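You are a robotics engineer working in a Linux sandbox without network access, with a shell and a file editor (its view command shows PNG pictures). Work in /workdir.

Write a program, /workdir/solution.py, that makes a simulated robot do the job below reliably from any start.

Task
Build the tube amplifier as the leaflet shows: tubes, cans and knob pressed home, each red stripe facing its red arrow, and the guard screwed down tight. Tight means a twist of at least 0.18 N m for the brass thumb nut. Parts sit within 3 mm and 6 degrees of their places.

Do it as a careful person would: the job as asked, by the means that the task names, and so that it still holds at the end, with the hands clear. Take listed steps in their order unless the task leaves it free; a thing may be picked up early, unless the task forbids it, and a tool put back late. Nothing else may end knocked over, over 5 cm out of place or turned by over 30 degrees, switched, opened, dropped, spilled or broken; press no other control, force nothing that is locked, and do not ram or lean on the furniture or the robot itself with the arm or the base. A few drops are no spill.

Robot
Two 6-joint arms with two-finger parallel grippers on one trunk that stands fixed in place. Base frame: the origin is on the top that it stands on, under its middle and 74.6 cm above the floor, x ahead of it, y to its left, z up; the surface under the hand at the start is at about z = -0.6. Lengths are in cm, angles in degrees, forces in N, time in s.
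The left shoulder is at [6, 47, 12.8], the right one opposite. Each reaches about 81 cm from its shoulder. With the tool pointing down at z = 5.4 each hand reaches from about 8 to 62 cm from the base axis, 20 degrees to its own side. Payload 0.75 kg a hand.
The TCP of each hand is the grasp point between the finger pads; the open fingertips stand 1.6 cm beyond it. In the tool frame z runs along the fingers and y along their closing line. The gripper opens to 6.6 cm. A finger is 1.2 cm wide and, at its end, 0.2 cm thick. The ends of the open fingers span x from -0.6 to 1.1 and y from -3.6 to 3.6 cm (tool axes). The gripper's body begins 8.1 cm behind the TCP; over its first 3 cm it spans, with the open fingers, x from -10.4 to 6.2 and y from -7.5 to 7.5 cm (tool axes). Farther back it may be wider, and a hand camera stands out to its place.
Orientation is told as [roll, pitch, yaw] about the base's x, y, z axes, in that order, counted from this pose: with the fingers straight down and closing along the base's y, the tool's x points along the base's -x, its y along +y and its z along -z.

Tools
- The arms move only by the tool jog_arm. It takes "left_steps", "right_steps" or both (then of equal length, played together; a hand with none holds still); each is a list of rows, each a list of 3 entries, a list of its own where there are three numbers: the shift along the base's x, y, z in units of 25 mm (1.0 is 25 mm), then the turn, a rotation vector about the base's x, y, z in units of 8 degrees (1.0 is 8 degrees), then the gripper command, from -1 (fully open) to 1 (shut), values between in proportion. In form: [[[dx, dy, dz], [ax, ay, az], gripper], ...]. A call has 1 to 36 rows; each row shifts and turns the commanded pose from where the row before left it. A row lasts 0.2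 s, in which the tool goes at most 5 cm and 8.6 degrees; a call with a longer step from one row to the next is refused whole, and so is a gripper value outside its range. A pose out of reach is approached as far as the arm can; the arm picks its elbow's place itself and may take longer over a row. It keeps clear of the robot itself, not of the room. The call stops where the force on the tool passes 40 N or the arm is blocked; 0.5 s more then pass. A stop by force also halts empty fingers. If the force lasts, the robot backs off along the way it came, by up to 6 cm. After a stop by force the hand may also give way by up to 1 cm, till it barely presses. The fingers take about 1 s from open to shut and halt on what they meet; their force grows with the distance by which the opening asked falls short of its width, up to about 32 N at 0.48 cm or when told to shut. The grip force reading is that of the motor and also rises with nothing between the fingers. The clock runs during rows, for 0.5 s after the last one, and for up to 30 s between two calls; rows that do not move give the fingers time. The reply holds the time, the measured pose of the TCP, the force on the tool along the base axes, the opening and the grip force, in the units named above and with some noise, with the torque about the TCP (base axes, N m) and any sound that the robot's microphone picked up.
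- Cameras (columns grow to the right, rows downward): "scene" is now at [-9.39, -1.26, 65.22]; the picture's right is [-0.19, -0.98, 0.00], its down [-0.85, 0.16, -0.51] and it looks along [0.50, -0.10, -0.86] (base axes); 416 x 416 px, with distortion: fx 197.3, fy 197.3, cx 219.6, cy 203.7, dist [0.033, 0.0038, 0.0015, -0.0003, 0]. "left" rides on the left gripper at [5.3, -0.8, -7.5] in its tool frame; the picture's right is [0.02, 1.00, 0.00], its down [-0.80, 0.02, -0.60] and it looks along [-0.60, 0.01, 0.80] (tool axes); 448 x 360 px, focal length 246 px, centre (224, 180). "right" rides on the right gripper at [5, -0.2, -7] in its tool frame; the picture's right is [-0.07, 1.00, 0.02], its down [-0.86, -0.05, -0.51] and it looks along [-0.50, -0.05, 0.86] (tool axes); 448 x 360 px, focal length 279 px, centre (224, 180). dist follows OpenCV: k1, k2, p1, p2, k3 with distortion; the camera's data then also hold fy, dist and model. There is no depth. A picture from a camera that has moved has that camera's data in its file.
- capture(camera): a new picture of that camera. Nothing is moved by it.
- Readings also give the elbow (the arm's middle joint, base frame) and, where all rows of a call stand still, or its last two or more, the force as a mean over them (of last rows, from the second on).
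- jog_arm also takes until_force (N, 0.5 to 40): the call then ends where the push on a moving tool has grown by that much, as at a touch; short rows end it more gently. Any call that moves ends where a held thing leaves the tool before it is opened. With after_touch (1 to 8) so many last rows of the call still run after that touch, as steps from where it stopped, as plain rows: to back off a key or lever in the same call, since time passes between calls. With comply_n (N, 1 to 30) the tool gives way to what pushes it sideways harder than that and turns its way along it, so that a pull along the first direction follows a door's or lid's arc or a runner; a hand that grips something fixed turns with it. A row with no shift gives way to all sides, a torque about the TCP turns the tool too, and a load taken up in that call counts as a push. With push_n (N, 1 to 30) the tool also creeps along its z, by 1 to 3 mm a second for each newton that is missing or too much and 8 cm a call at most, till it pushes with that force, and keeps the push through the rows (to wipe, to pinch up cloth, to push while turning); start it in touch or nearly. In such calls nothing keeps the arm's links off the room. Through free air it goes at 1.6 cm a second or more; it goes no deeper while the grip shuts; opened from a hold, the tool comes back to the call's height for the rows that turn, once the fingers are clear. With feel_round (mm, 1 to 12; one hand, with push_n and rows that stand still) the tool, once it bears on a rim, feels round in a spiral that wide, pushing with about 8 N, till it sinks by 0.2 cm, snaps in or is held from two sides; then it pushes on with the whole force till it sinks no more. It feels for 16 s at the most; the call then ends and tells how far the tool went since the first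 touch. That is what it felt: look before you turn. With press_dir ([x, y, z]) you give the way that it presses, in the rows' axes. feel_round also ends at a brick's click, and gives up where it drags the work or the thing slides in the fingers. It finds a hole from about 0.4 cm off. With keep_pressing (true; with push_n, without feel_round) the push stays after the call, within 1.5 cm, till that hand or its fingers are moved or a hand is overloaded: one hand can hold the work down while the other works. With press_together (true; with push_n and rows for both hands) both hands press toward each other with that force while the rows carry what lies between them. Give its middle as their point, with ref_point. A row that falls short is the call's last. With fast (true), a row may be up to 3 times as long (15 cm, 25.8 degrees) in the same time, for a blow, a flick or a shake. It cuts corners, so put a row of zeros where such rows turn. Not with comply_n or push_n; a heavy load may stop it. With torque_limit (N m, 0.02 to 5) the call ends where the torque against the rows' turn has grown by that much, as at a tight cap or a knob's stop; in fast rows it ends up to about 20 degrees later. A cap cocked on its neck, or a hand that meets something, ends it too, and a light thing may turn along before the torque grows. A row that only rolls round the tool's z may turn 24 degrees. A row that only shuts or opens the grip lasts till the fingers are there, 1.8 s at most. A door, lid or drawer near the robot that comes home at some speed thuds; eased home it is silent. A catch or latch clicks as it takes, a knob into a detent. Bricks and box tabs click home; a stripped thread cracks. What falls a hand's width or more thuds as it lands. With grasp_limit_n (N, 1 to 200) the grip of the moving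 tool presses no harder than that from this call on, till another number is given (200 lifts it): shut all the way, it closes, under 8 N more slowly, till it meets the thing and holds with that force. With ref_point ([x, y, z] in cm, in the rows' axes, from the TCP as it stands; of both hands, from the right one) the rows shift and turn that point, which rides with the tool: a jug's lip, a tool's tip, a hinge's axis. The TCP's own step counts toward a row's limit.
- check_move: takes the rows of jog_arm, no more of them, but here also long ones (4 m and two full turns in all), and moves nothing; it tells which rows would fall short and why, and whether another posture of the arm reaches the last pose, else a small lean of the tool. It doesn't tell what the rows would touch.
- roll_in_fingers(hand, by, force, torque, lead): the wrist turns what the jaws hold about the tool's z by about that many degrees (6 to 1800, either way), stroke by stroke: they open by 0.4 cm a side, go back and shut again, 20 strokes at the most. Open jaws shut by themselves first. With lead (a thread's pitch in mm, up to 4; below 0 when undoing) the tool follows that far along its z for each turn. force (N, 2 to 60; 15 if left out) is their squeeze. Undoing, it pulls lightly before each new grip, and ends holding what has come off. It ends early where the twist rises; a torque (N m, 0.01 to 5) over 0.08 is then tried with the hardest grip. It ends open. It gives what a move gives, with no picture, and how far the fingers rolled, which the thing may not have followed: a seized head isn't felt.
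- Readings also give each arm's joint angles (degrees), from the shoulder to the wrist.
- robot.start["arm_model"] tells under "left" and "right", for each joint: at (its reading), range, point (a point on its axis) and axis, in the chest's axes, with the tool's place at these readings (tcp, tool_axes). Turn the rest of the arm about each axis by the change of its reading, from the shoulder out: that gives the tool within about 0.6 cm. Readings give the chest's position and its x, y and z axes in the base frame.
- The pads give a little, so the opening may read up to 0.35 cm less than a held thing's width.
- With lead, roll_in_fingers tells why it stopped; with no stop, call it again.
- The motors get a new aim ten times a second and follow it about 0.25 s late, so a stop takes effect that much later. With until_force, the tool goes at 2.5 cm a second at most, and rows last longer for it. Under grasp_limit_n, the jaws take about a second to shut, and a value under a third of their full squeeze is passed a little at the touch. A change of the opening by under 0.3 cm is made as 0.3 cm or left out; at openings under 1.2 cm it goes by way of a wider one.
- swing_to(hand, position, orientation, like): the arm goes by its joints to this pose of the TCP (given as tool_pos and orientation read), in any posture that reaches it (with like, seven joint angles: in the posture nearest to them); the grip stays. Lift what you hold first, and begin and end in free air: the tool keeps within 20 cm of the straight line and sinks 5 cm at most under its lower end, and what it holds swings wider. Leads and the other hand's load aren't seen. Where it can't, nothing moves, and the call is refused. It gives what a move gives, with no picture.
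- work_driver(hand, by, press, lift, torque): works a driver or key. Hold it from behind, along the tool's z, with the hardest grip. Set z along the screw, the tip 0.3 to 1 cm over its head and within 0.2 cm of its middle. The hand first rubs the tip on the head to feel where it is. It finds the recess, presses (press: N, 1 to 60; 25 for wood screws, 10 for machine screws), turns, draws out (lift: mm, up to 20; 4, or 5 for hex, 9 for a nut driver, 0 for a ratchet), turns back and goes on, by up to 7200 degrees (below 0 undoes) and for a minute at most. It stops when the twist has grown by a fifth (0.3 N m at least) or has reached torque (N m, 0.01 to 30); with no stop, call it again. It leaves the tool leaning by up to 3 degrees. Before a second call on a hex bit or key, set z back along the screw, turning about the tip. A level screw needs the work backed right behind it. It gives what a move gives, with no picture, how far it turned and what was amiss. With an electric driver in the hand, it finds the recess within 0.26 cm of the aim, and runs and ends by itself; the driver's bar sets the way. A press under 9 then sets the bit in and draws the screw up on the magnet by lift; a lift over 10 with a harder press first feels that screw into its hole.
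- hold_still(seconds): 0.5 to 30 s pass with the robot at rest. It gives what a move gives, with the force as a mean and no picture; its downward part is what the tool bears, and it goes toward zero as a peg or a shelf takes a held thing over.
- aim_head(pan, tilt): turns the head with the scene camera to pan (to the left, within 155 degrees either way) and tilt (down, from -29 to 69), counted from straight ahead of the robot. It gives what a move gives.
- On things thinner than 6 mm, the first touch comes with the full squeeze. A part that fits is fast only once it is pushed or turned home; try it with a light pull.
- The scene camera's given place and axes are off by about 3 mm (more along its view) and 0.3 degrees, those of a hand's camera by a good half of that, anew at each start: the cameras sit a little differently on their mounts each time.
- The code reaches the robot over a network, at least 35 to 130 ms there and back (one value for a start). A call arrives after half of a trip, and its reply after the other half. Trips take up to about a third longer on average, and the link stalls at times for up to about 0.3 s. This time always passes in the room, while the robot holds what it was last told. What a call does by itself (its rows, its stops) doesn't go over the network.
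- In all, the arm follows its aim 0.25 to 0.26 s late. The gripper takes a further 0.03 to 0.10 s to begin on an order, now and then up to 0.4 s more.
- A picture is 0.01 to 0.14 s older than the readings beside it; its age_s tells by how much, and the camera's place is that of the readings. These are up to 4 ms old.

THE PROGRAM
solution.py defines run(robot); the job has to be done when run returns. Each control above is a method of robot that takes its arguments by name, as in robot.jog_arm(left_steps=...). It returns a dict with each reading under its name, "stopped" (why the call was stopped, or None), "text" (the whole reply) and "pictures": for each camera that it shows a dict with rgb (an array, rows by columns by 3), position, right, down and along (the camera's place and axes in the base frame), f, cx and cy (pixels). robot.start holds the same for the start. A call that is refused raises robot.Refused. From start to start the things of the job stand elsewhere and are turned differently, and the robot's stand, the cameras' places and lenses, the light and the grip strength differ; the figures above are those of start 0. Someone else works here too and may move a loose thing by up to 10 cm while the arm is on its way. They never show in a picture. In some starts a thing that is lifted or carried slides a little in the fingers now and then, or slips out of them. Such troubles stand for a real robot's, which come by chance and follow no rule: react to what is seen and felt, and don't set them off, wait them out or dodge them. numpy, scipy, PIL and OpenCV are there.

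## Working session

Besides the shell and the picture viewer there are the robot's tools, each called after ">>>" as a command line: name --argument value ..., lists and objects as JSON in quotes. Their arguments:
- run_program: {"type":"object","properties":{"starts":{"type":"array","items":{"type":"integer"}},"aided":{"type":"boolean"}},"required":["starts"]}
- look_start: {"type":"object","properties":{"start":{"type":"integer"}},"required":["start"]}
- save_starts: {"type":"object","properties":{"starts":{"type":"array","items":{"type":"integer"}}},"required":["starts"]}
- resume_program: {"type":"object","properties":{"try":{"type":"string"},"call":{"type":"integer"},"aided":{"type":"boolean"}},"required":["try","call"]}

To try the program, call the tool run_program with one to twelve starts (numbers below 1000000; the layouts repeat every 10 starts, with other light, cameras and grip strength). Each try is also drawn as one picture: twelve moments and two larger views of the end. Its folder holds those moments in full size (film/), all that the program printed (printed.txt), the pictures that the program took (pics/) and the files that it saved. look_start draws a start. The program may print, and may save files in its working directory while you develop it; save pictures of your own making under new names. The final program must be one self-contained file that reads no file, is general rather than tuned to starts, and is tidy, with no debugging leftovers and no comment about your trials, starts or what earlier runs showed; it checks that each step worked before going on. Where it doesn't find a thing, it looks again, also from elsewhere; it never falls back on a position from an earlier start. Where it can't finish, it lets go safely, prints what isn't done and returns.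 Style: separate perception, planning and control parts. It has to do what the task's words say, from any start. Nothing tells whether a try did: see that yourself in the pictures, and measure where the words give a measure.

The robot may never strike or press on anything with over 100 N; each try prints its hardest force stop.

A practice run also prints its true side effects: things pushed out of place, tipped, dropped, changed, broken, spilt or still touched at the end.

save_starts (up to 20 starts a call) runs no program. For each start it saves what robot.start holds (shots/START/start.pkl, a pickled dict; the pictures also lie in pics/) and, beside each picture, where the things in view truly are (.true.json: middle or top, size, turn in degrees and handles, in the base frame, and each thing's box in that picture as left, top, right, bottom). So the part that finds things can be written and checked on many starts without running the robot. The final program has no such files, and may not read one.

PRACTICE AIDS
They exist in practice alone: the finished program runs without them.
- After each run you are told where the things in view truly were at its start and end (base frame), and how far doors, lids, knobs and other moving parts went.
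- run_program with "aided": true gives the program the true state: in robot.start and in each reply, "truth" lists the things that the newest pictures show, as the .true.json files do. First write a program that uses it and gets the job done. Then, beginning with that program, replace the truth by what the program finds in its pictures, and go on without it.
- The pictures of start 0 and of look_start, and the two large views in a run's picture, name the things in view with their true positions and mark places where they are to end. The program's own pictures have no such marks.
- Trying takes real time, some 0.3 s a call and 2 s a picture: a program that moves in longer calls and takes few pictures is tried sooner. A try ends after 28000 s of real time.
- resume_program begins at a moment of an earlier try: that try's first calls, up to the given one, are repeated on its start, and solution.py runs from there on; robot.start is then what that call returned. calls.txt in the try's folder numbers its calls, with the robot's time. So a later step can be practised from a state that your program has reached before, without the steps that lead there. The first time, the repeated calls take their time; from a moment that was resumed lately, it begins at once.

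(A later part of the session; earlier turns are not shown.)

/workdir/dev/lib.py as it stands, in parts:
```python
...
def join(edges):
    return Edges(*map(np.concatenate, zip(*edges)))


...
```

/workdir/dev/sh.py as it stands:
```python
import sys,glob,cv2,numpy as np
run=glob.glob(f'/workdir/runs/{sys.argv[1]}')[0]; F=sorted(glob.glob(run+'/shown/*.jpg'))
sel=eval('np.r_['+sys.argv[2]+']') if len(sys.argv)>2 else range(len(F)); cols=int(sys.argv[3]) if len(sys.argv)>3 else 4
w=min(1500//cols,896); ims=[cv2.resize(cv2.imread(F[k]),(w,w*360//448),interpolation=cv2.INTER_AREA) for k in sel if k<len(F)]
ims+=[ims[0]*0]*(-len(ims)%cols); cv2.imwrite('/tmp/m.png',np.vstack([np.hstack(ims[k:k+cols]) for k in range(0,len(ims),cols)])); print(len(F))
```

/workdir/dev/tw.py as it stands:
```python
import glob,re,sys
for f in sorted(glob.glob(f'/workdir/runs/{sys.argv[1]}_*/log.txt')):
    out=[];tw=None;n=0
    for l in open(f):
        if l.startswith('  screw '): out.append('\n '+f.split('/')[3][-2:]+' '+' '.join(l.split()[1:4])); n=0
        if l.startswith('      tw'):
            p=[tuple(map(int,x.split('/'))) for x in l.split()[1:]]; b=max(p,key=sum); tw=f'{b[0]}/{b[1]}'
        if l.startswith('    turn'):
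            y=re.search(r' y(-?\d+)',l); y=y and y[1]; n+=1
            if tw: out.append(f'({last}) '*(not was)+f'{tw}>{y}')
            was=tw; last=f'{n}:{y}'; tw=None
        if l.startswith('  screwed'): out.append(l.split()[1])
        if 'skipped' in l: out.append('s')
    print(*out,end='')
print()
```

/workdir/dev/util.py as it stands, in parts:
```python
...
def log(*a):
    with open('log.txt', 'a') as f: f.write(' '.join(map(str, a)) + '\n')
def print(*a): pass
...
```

```bash
cd /workdir && sed -n 120,212p src/24_kit.py; sed -n 250,270p src/24_kit.py; python3 dev/sh.py 033_start85 120:128 4
```

```text
    def solids(self):
        return self.levels() + [post(x, 9, 0.3, 0, 2) for x in (22.0, 29.5)] + [self.leaflet()]


class Spindle:
    """A part that is round about its z axis, with the origin in the face on which it is seated.

    `profile` lists height, radius, and the finish of the surface from the entry before up to
    there (None for a mirror). `plainness` is how well a clear picture of it scores, and `doubt` the
    share of that which other things reach too. `rests` weighs lying, standing and standing on its
    head. `wires` is the height at which copper shows through glass.
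    """

    def __init__(self, name, profile, plainness, rests, pins=None, wires=None, bore=None, keyed=False):
        self.name, self.profile, self.keyed = name, profile, keyed
        self.plainness, self.doubt, self.rests = plainness, 0.13 if wires else 0.3, rests
        self.pins, self.wires, self.bore = pins, wires, bore
        self.length = max(z for z, _, _ in profile)
        self.radius = max(r for _, r, _ in profile)
        self.bottom = -pins.length if pins else 0.0
        self.squat = self.length < 2 * self.radius
        self.slender = not self.squat

    def bands(self):
        return [(z0, r0, z1, r1, finish) for (z0, r0, _), (z1, r1, finish) in zip(self.profile, self.profile[1:])]

    def radius_at(self, height):
        return max(r0 for z0, r0, z1, _, _ in self.bands() if z0 <= height <= z1)

    def symmetries(self):
        rolls = turn("z", np.arange(0, 360, 15))
        reversible = self.bore and self.bore.depth == self.length
        return np.concatenate([rolls, shift(z=self.length) @ turn("x", 180) @ rolls]) if reversible else rolls

    def leads(self):
        """The points that first meet the seat."""
        return np.array([self.bottom * Z])

    def balls(self):
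        return np.array([[0, 0, z, 1.15 * self.radius] for z in np.linspace(
            self.bottom + 0.6 * self.radius, self.length - 0.6 * self.radius, int(self.length / self.radius))])

    def edges(self, eye):
        edges, faces = [], []
        bearing, distance = heading(eye), max(norm(eye[:2]), 1e-6)
        around = turn("z", bearing + np.arange(7.5, 360, 15))[:, :3, 0]
        for z0, r0, z1, r1, finish in self.bands():
            radial, axial = unit([z1 - z0, r0 - r1])
            faces.append((radial * around + axial * Z, finish))
            cosine = (radial * r0 + axial * (z0 - eye[2])) / max(radial * distance, 1e-6)
            if finish and abs(cosine) < 1 and z1 - z0 > 0.25:
                for out in turn("z", bearing + np.degrees(np.arccos(cosine)) * np.array([-1, 1]))[:, :3, 0]:
                    count = int(np.ceil((z1 - z0) * distance / norm(eye) / 0.3))
                    edges.append(line_edge(r0 * out + z0 * Z, r1 * out + z1 * Z, out, -finish.contrast, count))
        for (z, r, _), (below, lower), (above, upper) in zip(self.profile[1:], faces, faces[1:]):
            points = r * around + z * Z
            first, second = (dot(unit(eye - points), normals) > 0.1 for normals in (below, above))
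            rims = [(first & ~second, below + above, lower and lower.contrast),
                    (second & ~first, below + above, upper and upper.contrast)]
            if lower is not upper:
                change = (upper.contrast if upper else 0) - (lower.contrast if lower else 0)
                rims.append((first & second, np.cross(np.cross(Z, around), below + above), change))
            edges += [choose(Edges(points, np.cross(Z, around), outward, np.tile(-colour, (len(points), 1))), shown)
                      for shown, outward, colour in rims if colour is not None]
        return join(edges)

    def skin(self, eye):
        """For each band that shows, its finish, points that face the eye, and how much it counts."""
        around = turn("z", heading(eye) + np.arange(0, 360, 30))[:, :3, 0]
        patches = []
        for z0, r0, z1, r1, finish in self.bands():
            width = np.hypot(z1 - z0, r1 - r0)
            shares = (np.arange(np.ceil(width / 0.9))[:, None, None] + 0.5) / np.ceil(width / 0.9)
            points = (r0 + shares * (r1 - r0)) * around + (z0 + shares * (z1 - z0)) * Z
            shown = dot(unit(eye - points), (z1 - z0) * around + (r0 - r1) * Z) > 0.4 * width
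            if finish not in (None, GETTER) and shown.any():
                patches.append((finish, points[shown], np.sqrt(shown.mean() * width * (r0 + r1))))
        return patches

    def screens(self):
        return [post(0, 0, min(r0, r1) - 0.22, z0 + 0.2, z1 - 0.2) for z0, r0, z1, r1, _ in self.bands() if z1 - z0 > 1]

    def solids(self):
        pins = [post(0, 0, self.pins.radius, self.bottom, 0)] if self.pins else []
        return [post(0, 0, self.radius, 0, self.length)] + pins

    def attitudes(self):
        """For each way of resting on level ground, its weight and its poses about the origin."""
        lying = turn("z", np.arange(0, 360, 15)) @ shift(-self.length / 2, 0, self.radius) @ turn("y", 90)
        ways = lying, shift(z=[-self.bottom]), shift(z=self.length) @ turn("y", [180])
        return [(chance, poses) for chance, poses in zip(self.rests, ways) if chance]




Pins = namedtuple("Pins", "length radius")
Bore = namedtuple("Bore", "depth radius")
STRIPE = np.array([[1.64, 0, z] for z in (0.5, 0.8, 1.1, 1.4, 1.7)])     # along the rib on a large tube's base

CHASSIS, BOARD, GUARD = Chassis(), Board(), Guard()
CAN = Spindle("can", [(0, 0, None), (0, 1.25, BLUE_PAINT), (4.8, 1.25, BLUE_PAINT), (4.9, 1.1, BLUE_PAINT),
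                      (4.9, 0, STEEL)], 0.55, (1, 0.9, 0.6), pins=Pins(0.8, 0.65))
LARGE_TUBE = Spindle("large tube", [(0, 0, None), (0, 1.55, None), (2.0, 1.55, BAKELITE), (2.0, 1.47, GLASS),
                                    (6.9, 1.47, GLASS), (7.5, 1.08, GLASS), (7.8, 0.55, GETTER), (7.9, 0, GETTER)],
                     0.3, (1, 0.8, 0), pins=Pins(0.8, 0.9), wires=2.6, keyed=True)
SMALL_TUBE = Spindle("small tube", [(0, 0, None), (0, 1.07, None), (0.3, 1.05, PORCELAIN), (4.4, 1.03, GLASS),
                                    (4.95, 0.78, GLASS), (5.33, 0.4, GETTER), (5.5, 0, GETTER)],
                     0.42, (1, 0.7, 0), pins=Pins(0.8, 0.62), wires=0.85)
KNOB = Spindle("knob", [(0, 0, None), (0, 1.5, BAKELITE), (1.65, 1.5, BAKELITE), (1.8, 1.38, None), (1.8, 1.05, None),
                        (1.8, 0, STEEL)], 0.65, (0.6, 1, 0.6), bore=Bore(1.2, 0.35))
PILLAR = Spindle("pillar", [(0, 0, None), (0, 0.4, BAKELITE), (0, 0.72, STEEL), (10.4, 0.72, CHROME), (10.4, 0.4, STEEL),
                            (10.4, 0, BAKELITE)], 0.6, (0.7, 1, 0), bore=Bore(10.4, 0.38))
NUT = Spindle("thumb nut", [(0, 0, None), (0, 0.35, BAKELITE), (0, 1.3, GLOSSY_BRASS), (1.6, 1.3, BRASS),
                            (1.6, 0, GLOSSY_BRASS)], 0.6, (0.7, 1, 0.8), bore=Bore(1.2, 0.35))
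168
```

View /tmp/m.png

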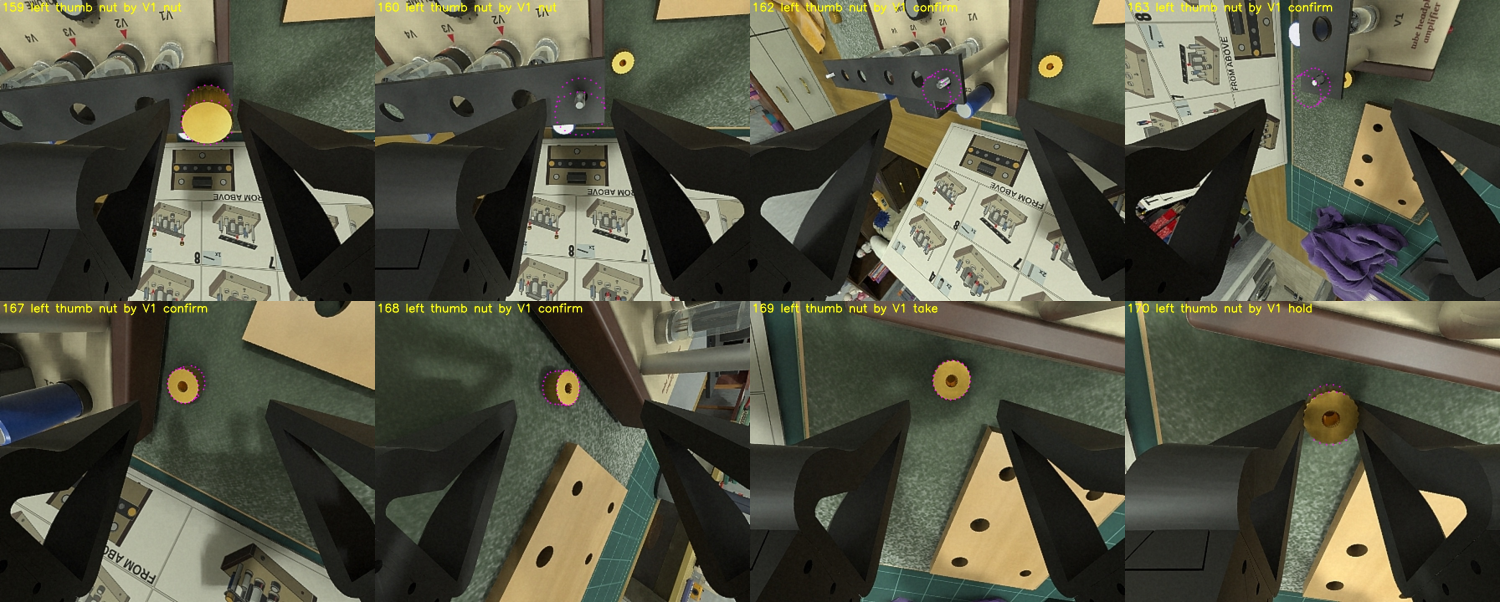

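```bash
cd /workdir && python3 - <<'EOF'
import glob,re,numpy as np
R=[]
for f in sorted(glob.glob('runs/029_*/log.txt')+glob.glob('runs/03[03]_*/log.txt')):
    for l in open(f):
        if l.startswith('  screw '): head=' '.join(l.split()[1:]); n=0
        if l.startswith('    turn'):
            n+=1; V=[np.array(x.split(),float) for x in re.findall(r'\[([^\]]*)\]',l)]
            R.append((V[2][2]-V[0][2],f[5:16],n,head,l.strip()[5:]))
print(np.percentile([r[0] for r in R],[0,1,5,50,95]).round(2),len(R))
print('first',np.sort([r[0] for r in R if r[2]==1]).round(2))
for r in sorted(R)[:10]: print(round(r[0],2),*[re.sub(' +',' ',str(x)) for x in r[1:]])
EOF
python3 dev/tw.py 033 | cut -c1-120; grep -n "def sample" -A12 src/30_vision.py; grep -n "class View" -A42 src/30_vision.py
```

```text
[-0.86 -0.4  -0.24  0.02  0.17] 1125
first [-0.72 -0.61 -0.46 -0.28 -0.25 -0.24 -0.21 -0.19 -0.12 -0.12 -0.11 -0.07
 -0.07 -0.07 -0.05 -0.04 -0.04 -0.03 -0.03 -0.02 -0.01  0.    0.    0.01
  0.01  0.02  0.02  0.02  0.03  0.03  0.03  0.03  0.04  0.04  0.04  0.04
  0.04  0.05  0.05  0.05  0.05  0.05  0.05  0.05  0.05  0.05  0.06  0.06
  0.06  0.06  0.06  0.06  0.06  0.06  0.07  0.07  0.07  0.07  0.08  0.08
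  0.08  0.1   0.1   0.11  0.14  0.15  0.16  0.16  0.17  0.26  0.29]
-0.86 029_start68 18 right 50.0 12 [ 48. 44. 31. -1. 93. -23.] 0.07 [-0.01 0.12 0.19] [-0.12 0.12 -0.66] [-0.03 -0.16 -0.67] [-0.2 -0. -0. -0.2 -0. ] T[-0.4 -0.2 0.2] t0 y-85
-0.72 030_start77 1 right 270.0 3 [ 54. 45. 31. -1. 101. -134.] 0.08 aside 0.01 [-0.01 -0.03 0.14] [ 0. -0.02 0.14] [-0.01 0.08 -0.58] [-0.1 -1. 0.4 -0. -0.1] T[ 0.1 -0.1 1.1] t4 y109
-0.7 030_start74 30 left 80.0 7 [52. 43. 34. 1. 95. 37.] 0.09 aside 0.14 [0.02 0.01 0.07] [-0.04 -0.02 -0.17] [ 0.17 0.1 -0.63] [-0. -0.6 0.2 0.1 0.6] T[-0.2 0. 0.4] t1 y168
-0.69 033_start71 28 left 55.0 10 [45. 43. 33. -0. 94. 32.] 0.06 aside 0.11 [-0.04 -0.01 0.1 ] [-0.11 0. -0.57] [ 0.04 -0.25 -0.59] [ 0.1 -0.3 0.5 0.5 -0.4] T[0. 0.1 0.1] t0 y64
-0.61 029_start65 1 left 105.0 6 [53. 43. 33. 0. 98. 49.] 0.02 [-0.02 -0.05 -0.1 ] [-0.05 0.11 -0.23] [ 0.06 0. -0.71] [ 0.2 -0.4 -0.2 -0. 0.1] T[0.2 0.2 1.1] t5 y-137
-0.57 033_start71 36 left 55.0 10 [45. 43. 33. -0. 94. 32.] 0.14 aside 0.02 [0.15 0.1 0.34] [ 0.12 0.07 -0.02] [ 0.15 0.02 -0.23] [-0. -0.4 0.4 0.2 -0.2] T[0.1 0.1 0. ] t0 y51
-0.51 029_start68 5 right 50.0 12 [ 48. 44. 31. -1. 93. -23.] 0.06 [ 0.02 -0.01 -0.07] [-0.05 0.11 -0.52] [ 0.17 0.03 -0.58] [-0.1 -1. 1.8 -0.3 -0.8] T[ 0. -0.1 0.3] t0 y-156
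-0.46 033_start85 1 left 105.0 6 [53. 43. 32. 0. 99. 49.] 0.02 aside 0.11 [-0.01 -0.05 -0.04] [-0.09 0.1 0.12] [-0.04 0.06 -0.5 ] [ 0.1 -0.2 -0.8 -0.1 0.6] T[0.3 0.1 1.2] t5 y172
-0.46 029_start51 7 left 55.0 11 [44. 43. 34. -0. 94. 32.] 0.08 [0.02 0.04 0.21] [ 0.05 0.08 -0.14] [ 0.1 -0.07 -0.25] [-0. 0. -0.3 0.5 0.1] T[0. 0. 0.4] t0 y-57
-0.42 030_start71 15 left 55.0 10 [44. 43. 34. -0. 94. 32.] 0.1 aside 0.07 [ 0.03 0.05 -0.03] [ 0.03 0.01 -0.33] [ 0.14 -0.11 -0.45] [ 0.2 -0.1 -0. -0.2 0.2] T[0. 0.1 0.3] t0 y-148

 71 left 55.0 10 s s s (34:67) 15/16>58 18/23>51 22/40>47 s 20/34>46 True 
 71 left 270.0 0 (8:160) 23/39>155 20/33>155 True
 76 left 270.0 0 (8:46) 27/34>42 26/33>40 True 
 76 left 270.0 4 (8:171) 18/29>171 23/39>170 True
 80 right 270.0 0 (9:-1) 23/32>-6 26/37>-8 True 
 80 right 110.0 6 (20:-162) 28/35>-175 25/36>-176 True
 82 left 270.0 0 (10:-159) 26/34>-161 29/32>-161 True 
 82 right 270.0 3 (10:28) 24/32>26 27/30>25 True
 83 left 270.0 0 (9:-59) 24/37>-69 29/35>-69 True 
 83 left 270.0 0 (9:39) 23/38>36 30/35>36 True
 84 left 270.0 0 (9:-59) 23/24>-61 32/31>-61 True 
 84 left 80.0 7 s s s (28:-13) 23/37>-16 28/33>-17 True
 85 left 105.0 6
 86 left 270.0 0 (8:155) 24/28>151 21/28>151 True 
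 86 left 270.0 5 (8:-131) 28/33>-135 28/31>-135 True
 87 left 270.0 0 (8:48) 20/33>47 25/32>45 True 
 87 right 270.0 5 s s (8:36) 27/32>33 22/25>6 True
 88 right 50.0 12 s s s (36:136) 27/36>130 28/38>129 True 
 88 left 270.0 0 (7:93) 28/33>92 26/36>89 True
 89 left 270.0 0 (10:-21) 29/36>-27 23/38>-28 True 
 89 right 270.0 0 (10:94) 24/41>88 22/30>88 True
 93 left 270.0 0 (9:-48) 17/29>-49 23/25>-49 True 
 93 left 270.0 0 (9:63) 23/39>57 27/36>56 True
12:def sample(image, pixels):
13-    """Bilinear lookup at an array of (column, row) pairs; zero outside the image."""
14-    flat = pixels.reshape(-1, 2).astype(np.float32)
15-    padded = np.pad(flat, ((0, 1024 - len(flat) % 1024), (0, 0))).reshape(-1, 1024, 2)
16-    values = cv2.remap(image, padded, None, cv2.INTER_LINEAR)
17-    return values.reshape((-1,) + image.shape[2:])[:len(flat)].reshape(pixels.shape[:-1] + image.shape[2:])
18-
19-
20-class View:
21-    """A picture without distortion, its camera's pose, and which of its pixels show the work."""
22-
23-    def __init__(self, picture, pose, gains=1.0):
24-        self.pose = pose
20:class View:
21-    """A picture without distortion, its camera's pose, and which of its pixels show the work."""
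22-
23-    def __init__(self, picture, pose, gains=1.0):
24-        self.pose = pose
25-        self.focal = picture["f"]
26-        self.centre = np.array([picture["cx"], picture["cy"]]) - 0.5
27-        rgb = np.ascontiguousarray(picture["rgb"])
28-        if "dist" in picture:
29-            lens = np.array([[self.focal, 0, self.centre[0]],
30-                             [0, picture.get("fy", self.focal), self.centre[1]], [0, 0, 1]])
31-            ideal = np.array([[self.focal, 0, self.centre[0]], [0, self.focal, self.centre[1]], [0, 0, 1]])
32-            maps = cv2.initUndistortRectifyMap(lens, np.asarray(picture["dist"], float), None, ideal,
33-                                               rgb.shape[1::-1], cv2.CV_32FC1)
34-            rgb = cv2.remap(rgb, *maps, cv2.INTER_CUBIC)
35-        self.rgb = rgb
36-        smooth = cv2.GaussianBlur(np.minimum(rgb * gains, 250 * np.min(gains)).astype(np.float32), (0, 0), 0.7)
37-        self.image = np.dstack([smooth, np.ptp(smooth, axis=2)])
38-        self.clear = np.zeros(rgb.shape[:2], np.uint8)
39-        self.clear[3:-3, 3:-3] = 1
40-        self.screens = []
41-
42-    @property
43-    def eye(self):
44-        return origin(self.pose)
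45-
46-    def local(self, points):
47-        return (points - self.eye) @ self.pose[:3, :3]
48-
49-    def pixels(self, points):
50-        local = self.local(points)
51-        return local[..., :2] / np.maximum(local[..., 2:], 0.1) * self.focal + self.centre
52-
53-    def rays(self, pixels):
54-        flat = (pixels - self.centre) / self.focal
55-        return np.concatenate([flat, np.ones_like(flat[..., :1])], -1) @ self.pose[:3, :3].T
56-
57-    def on_level(self, pixels, height):
58-        rays = self.rays(np.asarray(pixels, float))
59-        return self.eye + rays * (height - self.eye[2]) / np.minimum(rays[..., 2:], -1e-3)
60-
61-    def blank(self, corners, border):
62-        """Marks what the hull of these corners covers as not showing the work."""
```

```bash
cd /workdir && wc -l src/* && cat build.sh && cat src/85_fitting.py
```

```text
    23 src/00_head.py
   185 src/10_geometry.py
   140 src/20_shapes.py
    50 src/22_robot.py
   270 src/24_kit.py
    40 src/25_seats.py
   103 src/26_world.py
   186 src/30_vision.py
   318 src/32_finding.py
    74 src/35_calibration.py
    78 src/50_routes.py
   334 src/52_grasps.py
   282 src/60_control.py
    57 src/62_rig.py
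   281 src/70_lookout.py
   211 src/80_handling.py
   316 src/85_fitting.py
    85 src/90_assembly.py
  3033 total
#!/bin/sh
# no arguments: the clean program; otherwise the debug lines stay and the given files are appended
cd /workdir
python3 - "$@" <<'PY'
import sys, glob
src=[open(f).read().strip('\n') for f in sorted(glob.glob('src/*.py'))]
text='\n\n\n'.join(src+[open(f).read().strip('\n') for f in sys.argv[1:]])+'\n'
if len(sys.argv)==1: text=''.join(l for l in text.splitlines(True) if not l.rstrip().endswith('#dev'))
open('solution.py','w').write(text)
open('dev/lib.py','w').write('\n\n\n'.join(src)+'\n')
compile(text,'solution.py','exec')
PY
# ======================================================================================
# Control: putting parts into their seats and fastening them
# ======================================================================================

class Fitter:
    TOUCH, FEEL, PRESS = 3, 6, 33               # N: a part is let down, felt into its seat, pressed on its top
    PUSH, SLIPPERY_PUSH = 22, 13                # N with a part between the fingers, and with a can

    def __init__(self, handler):
        self.handler = handler
        self.rig, self.lookout, self.planner, self.world = handler.rig, handler.lookout, handler.planner, handler.world
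        self.rolled = []     # keyed parts that were taken out again to have their stripes read anew

    def line_up(self, arm, seat):
        """Brings the held part over its seat; returns its pose in the seat as this hand sees it."""
        for last_try in (False, True):
            goal = self.planner.seating(arm, seat).pose
            self.rig.park(self.rig.other(arm))
            self.rig.reach(arm, shift(z=seat.entry + 1.8) @ goal @ arm.grip)
            view = self.lookout.look(arm)
            drift = self.lookout.drift(view)
            show(view, [arm.load.kind, CHASSIS], [arm.load.pose, self.world.chassis], "hover")  #dev
            if not seat.kind.slender:
                self.lookout.measure_hold(arm, [view])
            if drift is not None:
                return shift_by(origin(drift @ goal - goal) * [1, 1, 0]) @ goal
            if last_try:
                return goal
            self.lookout.check_chassis()

    def feel(self, arm, mouth, hover, depth):
        """Lets the held part down toward a pose and so far beyond. Returns how far below it it gets."""
        part = arm.load
        arm.settle(arm.above(mouth @ arm.grip, hover), apply(inverse(arm.grip), self.world.scale * part.kind.leads().mean(0)))
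        log("  hover", true_state(arm.robot, part))  #dev
        arm.dip(origin(arm.pose - mouth @ arm.grip)[2] + depth, self.TOUCH if part.kind is PILLAR else self.FEEL)
        return origin(mouth @ arm.grip - arm.pose)[2]

    def find_rim(self, arm, mouth):
        """The held part's pose at the seat's mouth, at the height at which it touches the rim.
        A pillar would only tip over the end of its rod, so it is not tried."""
        tool = mouth @ arm.grip
        if arm.load.kind is PILLAR:
            arm.glide(arm.above(tool, 0.6), speed=0.5, rest=3)
            return mouth
        beside = shift_by(self.planner.roomier_side(arm, tool, 0.6 * unit(tool[:3, 1] * [1, 1, 0])))
        arm.glide(arm.above(beside @ tool, 0.8), speed=0.5, rest=3)
        depth = self.feel(arm, beside @ mouth, 0.8, 0.7)
        return shift(z=-max(depth, -0.7)) @ mouth if depth < 0.55 else mouth

    def enter(self, arm, seat, goal):
        """Feels for the place where the held part goes deeper than the seat's rim; returns the way there
        from where the seat was thought to be. A touch may turn the part between the fingers, a can most of all."""
        mouth = self.find_rim(arm, shift(z=self.world.scale * seat.entry) @ goal)
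        search = HoleSearch()
        log("  rim", rel(arm, goal)[:3], true_state(arm.robot, arm.load))  #dev
        for touches in range(1, 17):
            offset = search.next_offset()
            if arm.snapped:
                return offset
            arm.rise(origin(mouth - arm.load.pose)[2] + 0.55)
            entered = self.feel(arm, offset @ mouth, 0.5, seat.play + 0.2) > max(seat.play - 0.35, seat.play / 2)
            log("  felt", entered, rel(arm, goal)[:3], true_state(arm.robot, arm.load))  #dev
            if seat.kind is PILLAR:
                entered &= self.is_round_rod(arm, goal)
            elif not entered and (seat.kind is CAN or touches % 4 == 0):
                self.foot_offset(arm, goal)
            if entered:
                self.rig.park(self.rig.other(arm))
                return offset
            search.rule_out(origin(arm.load.pose - goal))
        raise Setback(f"the {seat.name} did not go in")

    def is_round_rod(self, arm, goal):
        """Looks how the held pillar has turned between the fingers, and whether its foot is still at the rod."""
        return norm(self.foot_offset(arm, goal)[:2]) < 0.6

    def foot_offset(self, arm, goal):
        """Measures anew how far the held part's foot is from its place in the seat."""
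        arm.relax()
        self.lookout.measure_hold(arm, self.lookout.watch(arm))
        return origin(arm.load.pose - goal)

    def face_arrow(self, arm, seat, goal):
        """Looks whether the stripe of the held part faces the arrow, since it may have rolled between the
        fingers. A small error is turned out; a large one has the stripe read anew, once."""
        part = arm.load
        arm.relax()
        views = self.lookout.measure_hold(arm, self.lookout.watch(arm, [arm.grip[0, :3]]))
        bearing, squareness = stripe_bearing(self.world.scale, part.pose, views, self.world.screens(part))
        error = bearing + heading((inverse(goal) @ part.pose)[:3, 0]) if squareness > 0.45 else 0.0
        self.rig.park(self.rig.other(arm))
        log("  checked", len(views), round(error, 1), round(squareness, 2), true_state(arm.robot, part))  #dev
        if abs(error) > 8 and part not in self.rolled:
            self.rolled.append(part)
            raise Setback(f"the stripe of the {seat.name} does not face its arrow")
        if 2 < abs(error) < 12:
            foot = shift_by(origin(part.pose))
            arm.glide(foot @ turn("z", -0.7 * error) @ inverse(foot) @ arm.pose, speed=0.5, rest=3)

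    def push_in(self, arm, seat, goal):
        """Pushes the held part down. Without a snap it may have slid between the fingers instead, so it is
        looked at before they let go."""
        part = arm.load
        arm.dip(origin(part.pose - goal)[2] + 0.9, self.SLIPPERY_PUSH if part.kind is CAN else self.PUSH, arm.q)
        if not arm.snapped:
            offset = self.foot_offset(arm, goal)
            self.rig.park(self.rig.other(arm))
            amiss = norm(offset[:2]) > 0.55 or offset[2] > seat.entry - 0.08 or angle_between(axis_of(part.pose), Z) > 9
            if amiss and not arm.snapped:
                raise Setback(f"the {seat.name} stands on the rim of its seat")

    def insert(self, arm, seat):
        """Puts the held part into its seat and lets go of it."""
        part, goal = arm.load, self.line_up(arm, seat)
        arm.snapped = False
        try:
            felt = self.enter(arm, seat, goal) @ goal
            if origin(part.pose - goal)[2] > 2:
                arm.glide(shift(z=0.9) @ felt @ arm.grip, speed=0.7, rest=2)
            if part.kind.keyed and not arm.snapped:
                self.face_arrow(arm, seat, goal)
            if seat.fastening == "press":
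                self.push_in(arm, seat, goal)
        except Setback:
            if arm.load:
                arm.glide(shift(z=seat.entry + 1.5 - origin(part.pose - goal)[2]) @ arm.pose, speed=0.7, rest=2)
            raise
        if seat.fastening == "rest":
            arm.dip(origin(part.pose - goal)[2] + 0.5, self.TOUCH)
        elif seat.fastening == "screw":
            goal = shift(z=seat.entry - seat.play - 0.2) @ goal
        log("  pushed", rel(arm, goal)[:3], true_state(arm.robot, part))  #dev
        part.seat, part.snapped, part.pose = seat, False, goal
        arm.load = None
        self.handler.let_go(arm)
        log("  released", true_state(arm.robot, part))  #dev

    def secure(self, part):
        """Makes sure that a part in its seat is home, by the means that the seat calls for."""
        means = {"press": self.press_home, "rest": self.rests_well, "screw": self.screw_down}
        part.home = means[part.seat.fastening](part)
        if not part.home:
            raise Setback(f"the {part.seat.name} is not home")
        part.pose = self.world.seat_pose(part.seat)

    def rests_well(self, part, height=0.6):
        """Looks whether a part stands upright in its seat, less than this height above its place. Where
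        glass does not show against the chassis, what was last felt of it counts."""
        seen = self.lookout.confirm(part)
        if not (seen or part.kind.wires) or not self.world.has_entered(part, part.seat):
            raise Setback(f"the {part.seat.name} is not in its seat", part)
        misfit = self.world.misfit(part, part.seat)
        log("  misfit", np.array(misfit), true_state(self.rig.robot, part))  #dev
        return misfit.above < height and misfit.lean < (8 if part.kind.squat else 4.2)

    def has_snapped(self, part):
        """Whether the part that is being fitted has been heard to snap in by now."""
        for arm in self.rig.arms.values():
            part.snapped, arm.snapped = part.snapped or arm.snapped, False
        return part.snapped

    def press_home(self, part):
        """True once the part has snapped in, or is found to be home after the hardest presses. A can may
        snap in askew, so it is looked at as well."""
        for _ in range(3):
            if self.has_snapped(part) and part.kind is not CAN or self.rests_well(part) and part.snapped:
                return True
            self.press_top(part)
        return self.rests_well(part, 0.6 if self.has_snapped(part) else 0.25)

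    def press_top(self, part):
        """Presses on the middle of a part's top with the fingertips, and brings it upright under the load."""
        _, _, arm, grip, opening = self.planner.pressing(part)
        leaning = shift_by(self.world.scale * part.kind.length * axis_of(part.pose) * [1, 1, 0])
        tool = shift(z=0.4) @ self.world.seat_pose(part.seat) @ grip
        log("  top", arm.hand, desc(grip), origin(leaning))  #dev
        self.rig.park(self.rig.other(arm))
        arm.set_opening(opening)
        self.rig.reach(arm, tool @ shift(z=-2.0))
        tool = self.as_seen(arm, tool)
        arm.glide(arm.above(leaning @ tool, 0.9), speed=0.4, rest=3)
        arm.settle(arm.above(leaning @ tool, 0.9), FINGER[0, 0] * Z, tolerance=0.08)
        arm.dip(2.2, self.PUSH if part.snapped else self.PRESS, arm.posture(tool))
        height = origin(arm.pose - tool)[2] + 0.4
        part.pose = shift(z=height) @ self.world.seat_pose(part.seat)
        arm.back_off()
        log("  height", round(height, 2))  #dev
        if height < -0.6:
            raise Setback(f"the {part.seat.name} was not felt in its seat", part)
        log("  pressed", true_state(arm.robot, part))  #dev

    def as_seen(self, arm, tool):
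        """A tool pose at the chassis, moved to where this hand's camera shows the chassis to be."""
        drift = self.lookout.drift(self.lookout.look(arm))
        return tool if drift is None else shift_by(origin(drift @ tool - tool) * [1, 1, 0]) @ tool

    def screw_down(self, part):
        tight = NutRunner(self.lookout, part, self.planner.turning(part)).screw_down()
        part.pose = self.world.seat_pose(part.seat)
        self.lookout.check_chassis()
        return tight and self.rests_well(part, 0.4)


class NutRunner:
    """Screws down a thumb nut that sits on its rod, with the last joint of one arm."""

    SNUG, TIGHT, AMPLE = 0.15, 0.23, 0.3     # N m
    PITCH, MOST_TURNS = 0.09, 10

    def __init__(self, lookout, nut, turning):
        self.lookout, self.rig, self.nut = lookout, lookout.rig, nut
        _, self.arm, self.way, self.opening = turning
        self.span = abs(self.way[-1, 5] - self.way[0, 5])
        self.home = self.rig.world.seat_pose(nut.seat)
        middle = self.arm.kinematics.tool(self.way[len(self.way) // 2])
        self.tool = middle @ shift(-FINGER_MIDDLE * (1 - self.span / 300))
        self.aside = 0.0     # how far along their closing line the fingers feel the nut from where it is seen
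        log("  screw", self.arm.hand, self.span, round(angle_between(axis_of(self.tool), -Z)), self.way[0].round())  #dev

    def hold(self):
        """The pose of the tool round the nut as it is now seen."""
        self.lookout.follow_nut(self.arm, self.nut)
        tool = shift_by(origin(self.nut.pose - self.home) * [1, 1, 0]) @ self.tool
        return tool @ turn("z", heading((inverse(tool) @ self.arm.pose)[:3, 0])) @ shift(y=self.aside)

    def come_down(self):
        """Brings the open fingers round the nut from above, with the motors' aim known exactly."""
        self.rig.reach(self.arm, self.arm.above(self.tool, 2.8))
        self.arm.anchor()
        self.arm.glide(self.hold(), speed=0.5, rest=3)

    def grip(self, head_start=0.0):
        """Turns the open fingers back, to so many degrees into the stroke, and shuts them on the nut.
        False if they are not well round it."""
        arm = self.arm
        arm.roll(arm.kinematics.side * (self.way[0, 5] - arm.q[5]) + head_start)
        arm.relax()
        hold = self.hold()
        arm.settle(hold, (FINGER[0, 0] - 0.6) * Z, tolerance=0.07)
        if norm(origin(arm.pose - hold)) > 0.45:
            log("    skipped", origin(arm.pose - hold))  #dev
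            return False
        self.state = lambda: origin(arm.pose - hold) @ hold[:3, :3]; self.before = self.state()  #dev
        before = arm.pose
        arm.set_opening(0.0)
        self.aside = np.clip(self.aside + 0.7 * origin(inverse(before) @ arm.pose)[1], -0.35, 0.35)
        self.shut, self.q = self.state(), arm.q  #dev
        if arm.opening < 1.5:
            self.leave()
            raise Setback(f"the fingers did not shut on the {self.nut.seat.name}", self.nut)
        return True

    def release(self):
        log("    turn", round(self.arm.twist(), 2), "aside", round(self.aside, 2), self.before, self.shut, self.state(), (self.arm.q - self.q)[:5].round(1), true_state(self.arm.robot, self.nut))  #dev
        self.arm.relax()
        self.arm.set_opening(self.opening)

    def leave(self):
        self.arm.set_opening(self.opening)
        self.arm.rise(3.0)

    def run_down(self):
        """Turns the nut on, stroke by stroke. True once it begins to resist."""
        for _ in range(int(self.MOST_TURNS * 360 / self.span)):
            if self.grip():
                free = self.arm.roll(self.span, speed=2.2, torque_limit=self.SNUG)
                self.release()
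                height = origin(self.nut.pose - self.home)[2]
                self.nut.pose = shift(z=-min(height, self.PITCH * self.span / 360)) @ self.nut.pose
                if not free:
                    return True
        return False

    def wring(self):
        """Turns the held nut on in small steps, till the twist is ample or the pads begin to slip.
        Returns the greatest twist that the nut stood."""
        arm, place, turned, twists = self.arm, origin(self.arm.pose), 0.0, [0.0]
        while turned < 30 and twists[-1] < self.AMPLE and norm(origin(arm.pose) - place) < 0.35:
            step = 0.8 if len(twists) < 3 or twists[-1] > self.TIGHT else 1.5 if twists[-1] > 0.1 else 3.0
            arm.roll(step, speed=0.5)
            turned += step
            twists.append((arm.twist() - arm.torque @ axis_of(arm.pose)) / 2)
            self.pairs = getattr(self, "pairs", [])[:len(twists) - 2] + [f"{100 * arm.twist():.0f}/{-100 * arm.torque @ axis_of(arm.pose):.0f}"]  #dev
            if self.TIGHT < max(twists) > twists[-1] + 0.05:
                break
        log("      tw", *self.pairs)  #dev
        return max(twists)

    def tighten(self):
        """True once the nut has stood a tight twist under two grips; False if it turns freely again.
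        After a grip that slipped, the next one takes the nut a little farther round."""
        twists = []
        for _ in range(7):
            if self.grip(7 * np.less(twists, self.TIGHT).sum() % (self.span - 30)):
                twists.append(self.wring())
                self.release()
                if len(twists) > 1 and sorted(twists)[-2] > self.TIGHT:
                    return True
                if max(twists[-2:]) < self.SNUG:
                    break
        return False

    def screw_down(self):
        """True once the nut is tight."""
        self.rig.park(self.rig.other(self.arm))
        self.arm.set_opening(self.opening)
        for _ in range(4):
            self.come_down()
            resists = self.run_down()
            tight = resists and self.tighten()
            self.leave()
            if tight or not resists:
                log("  screwed", tight, true_state(self.arm.robot, self.nut))  #dev
                return tight
        return False
```

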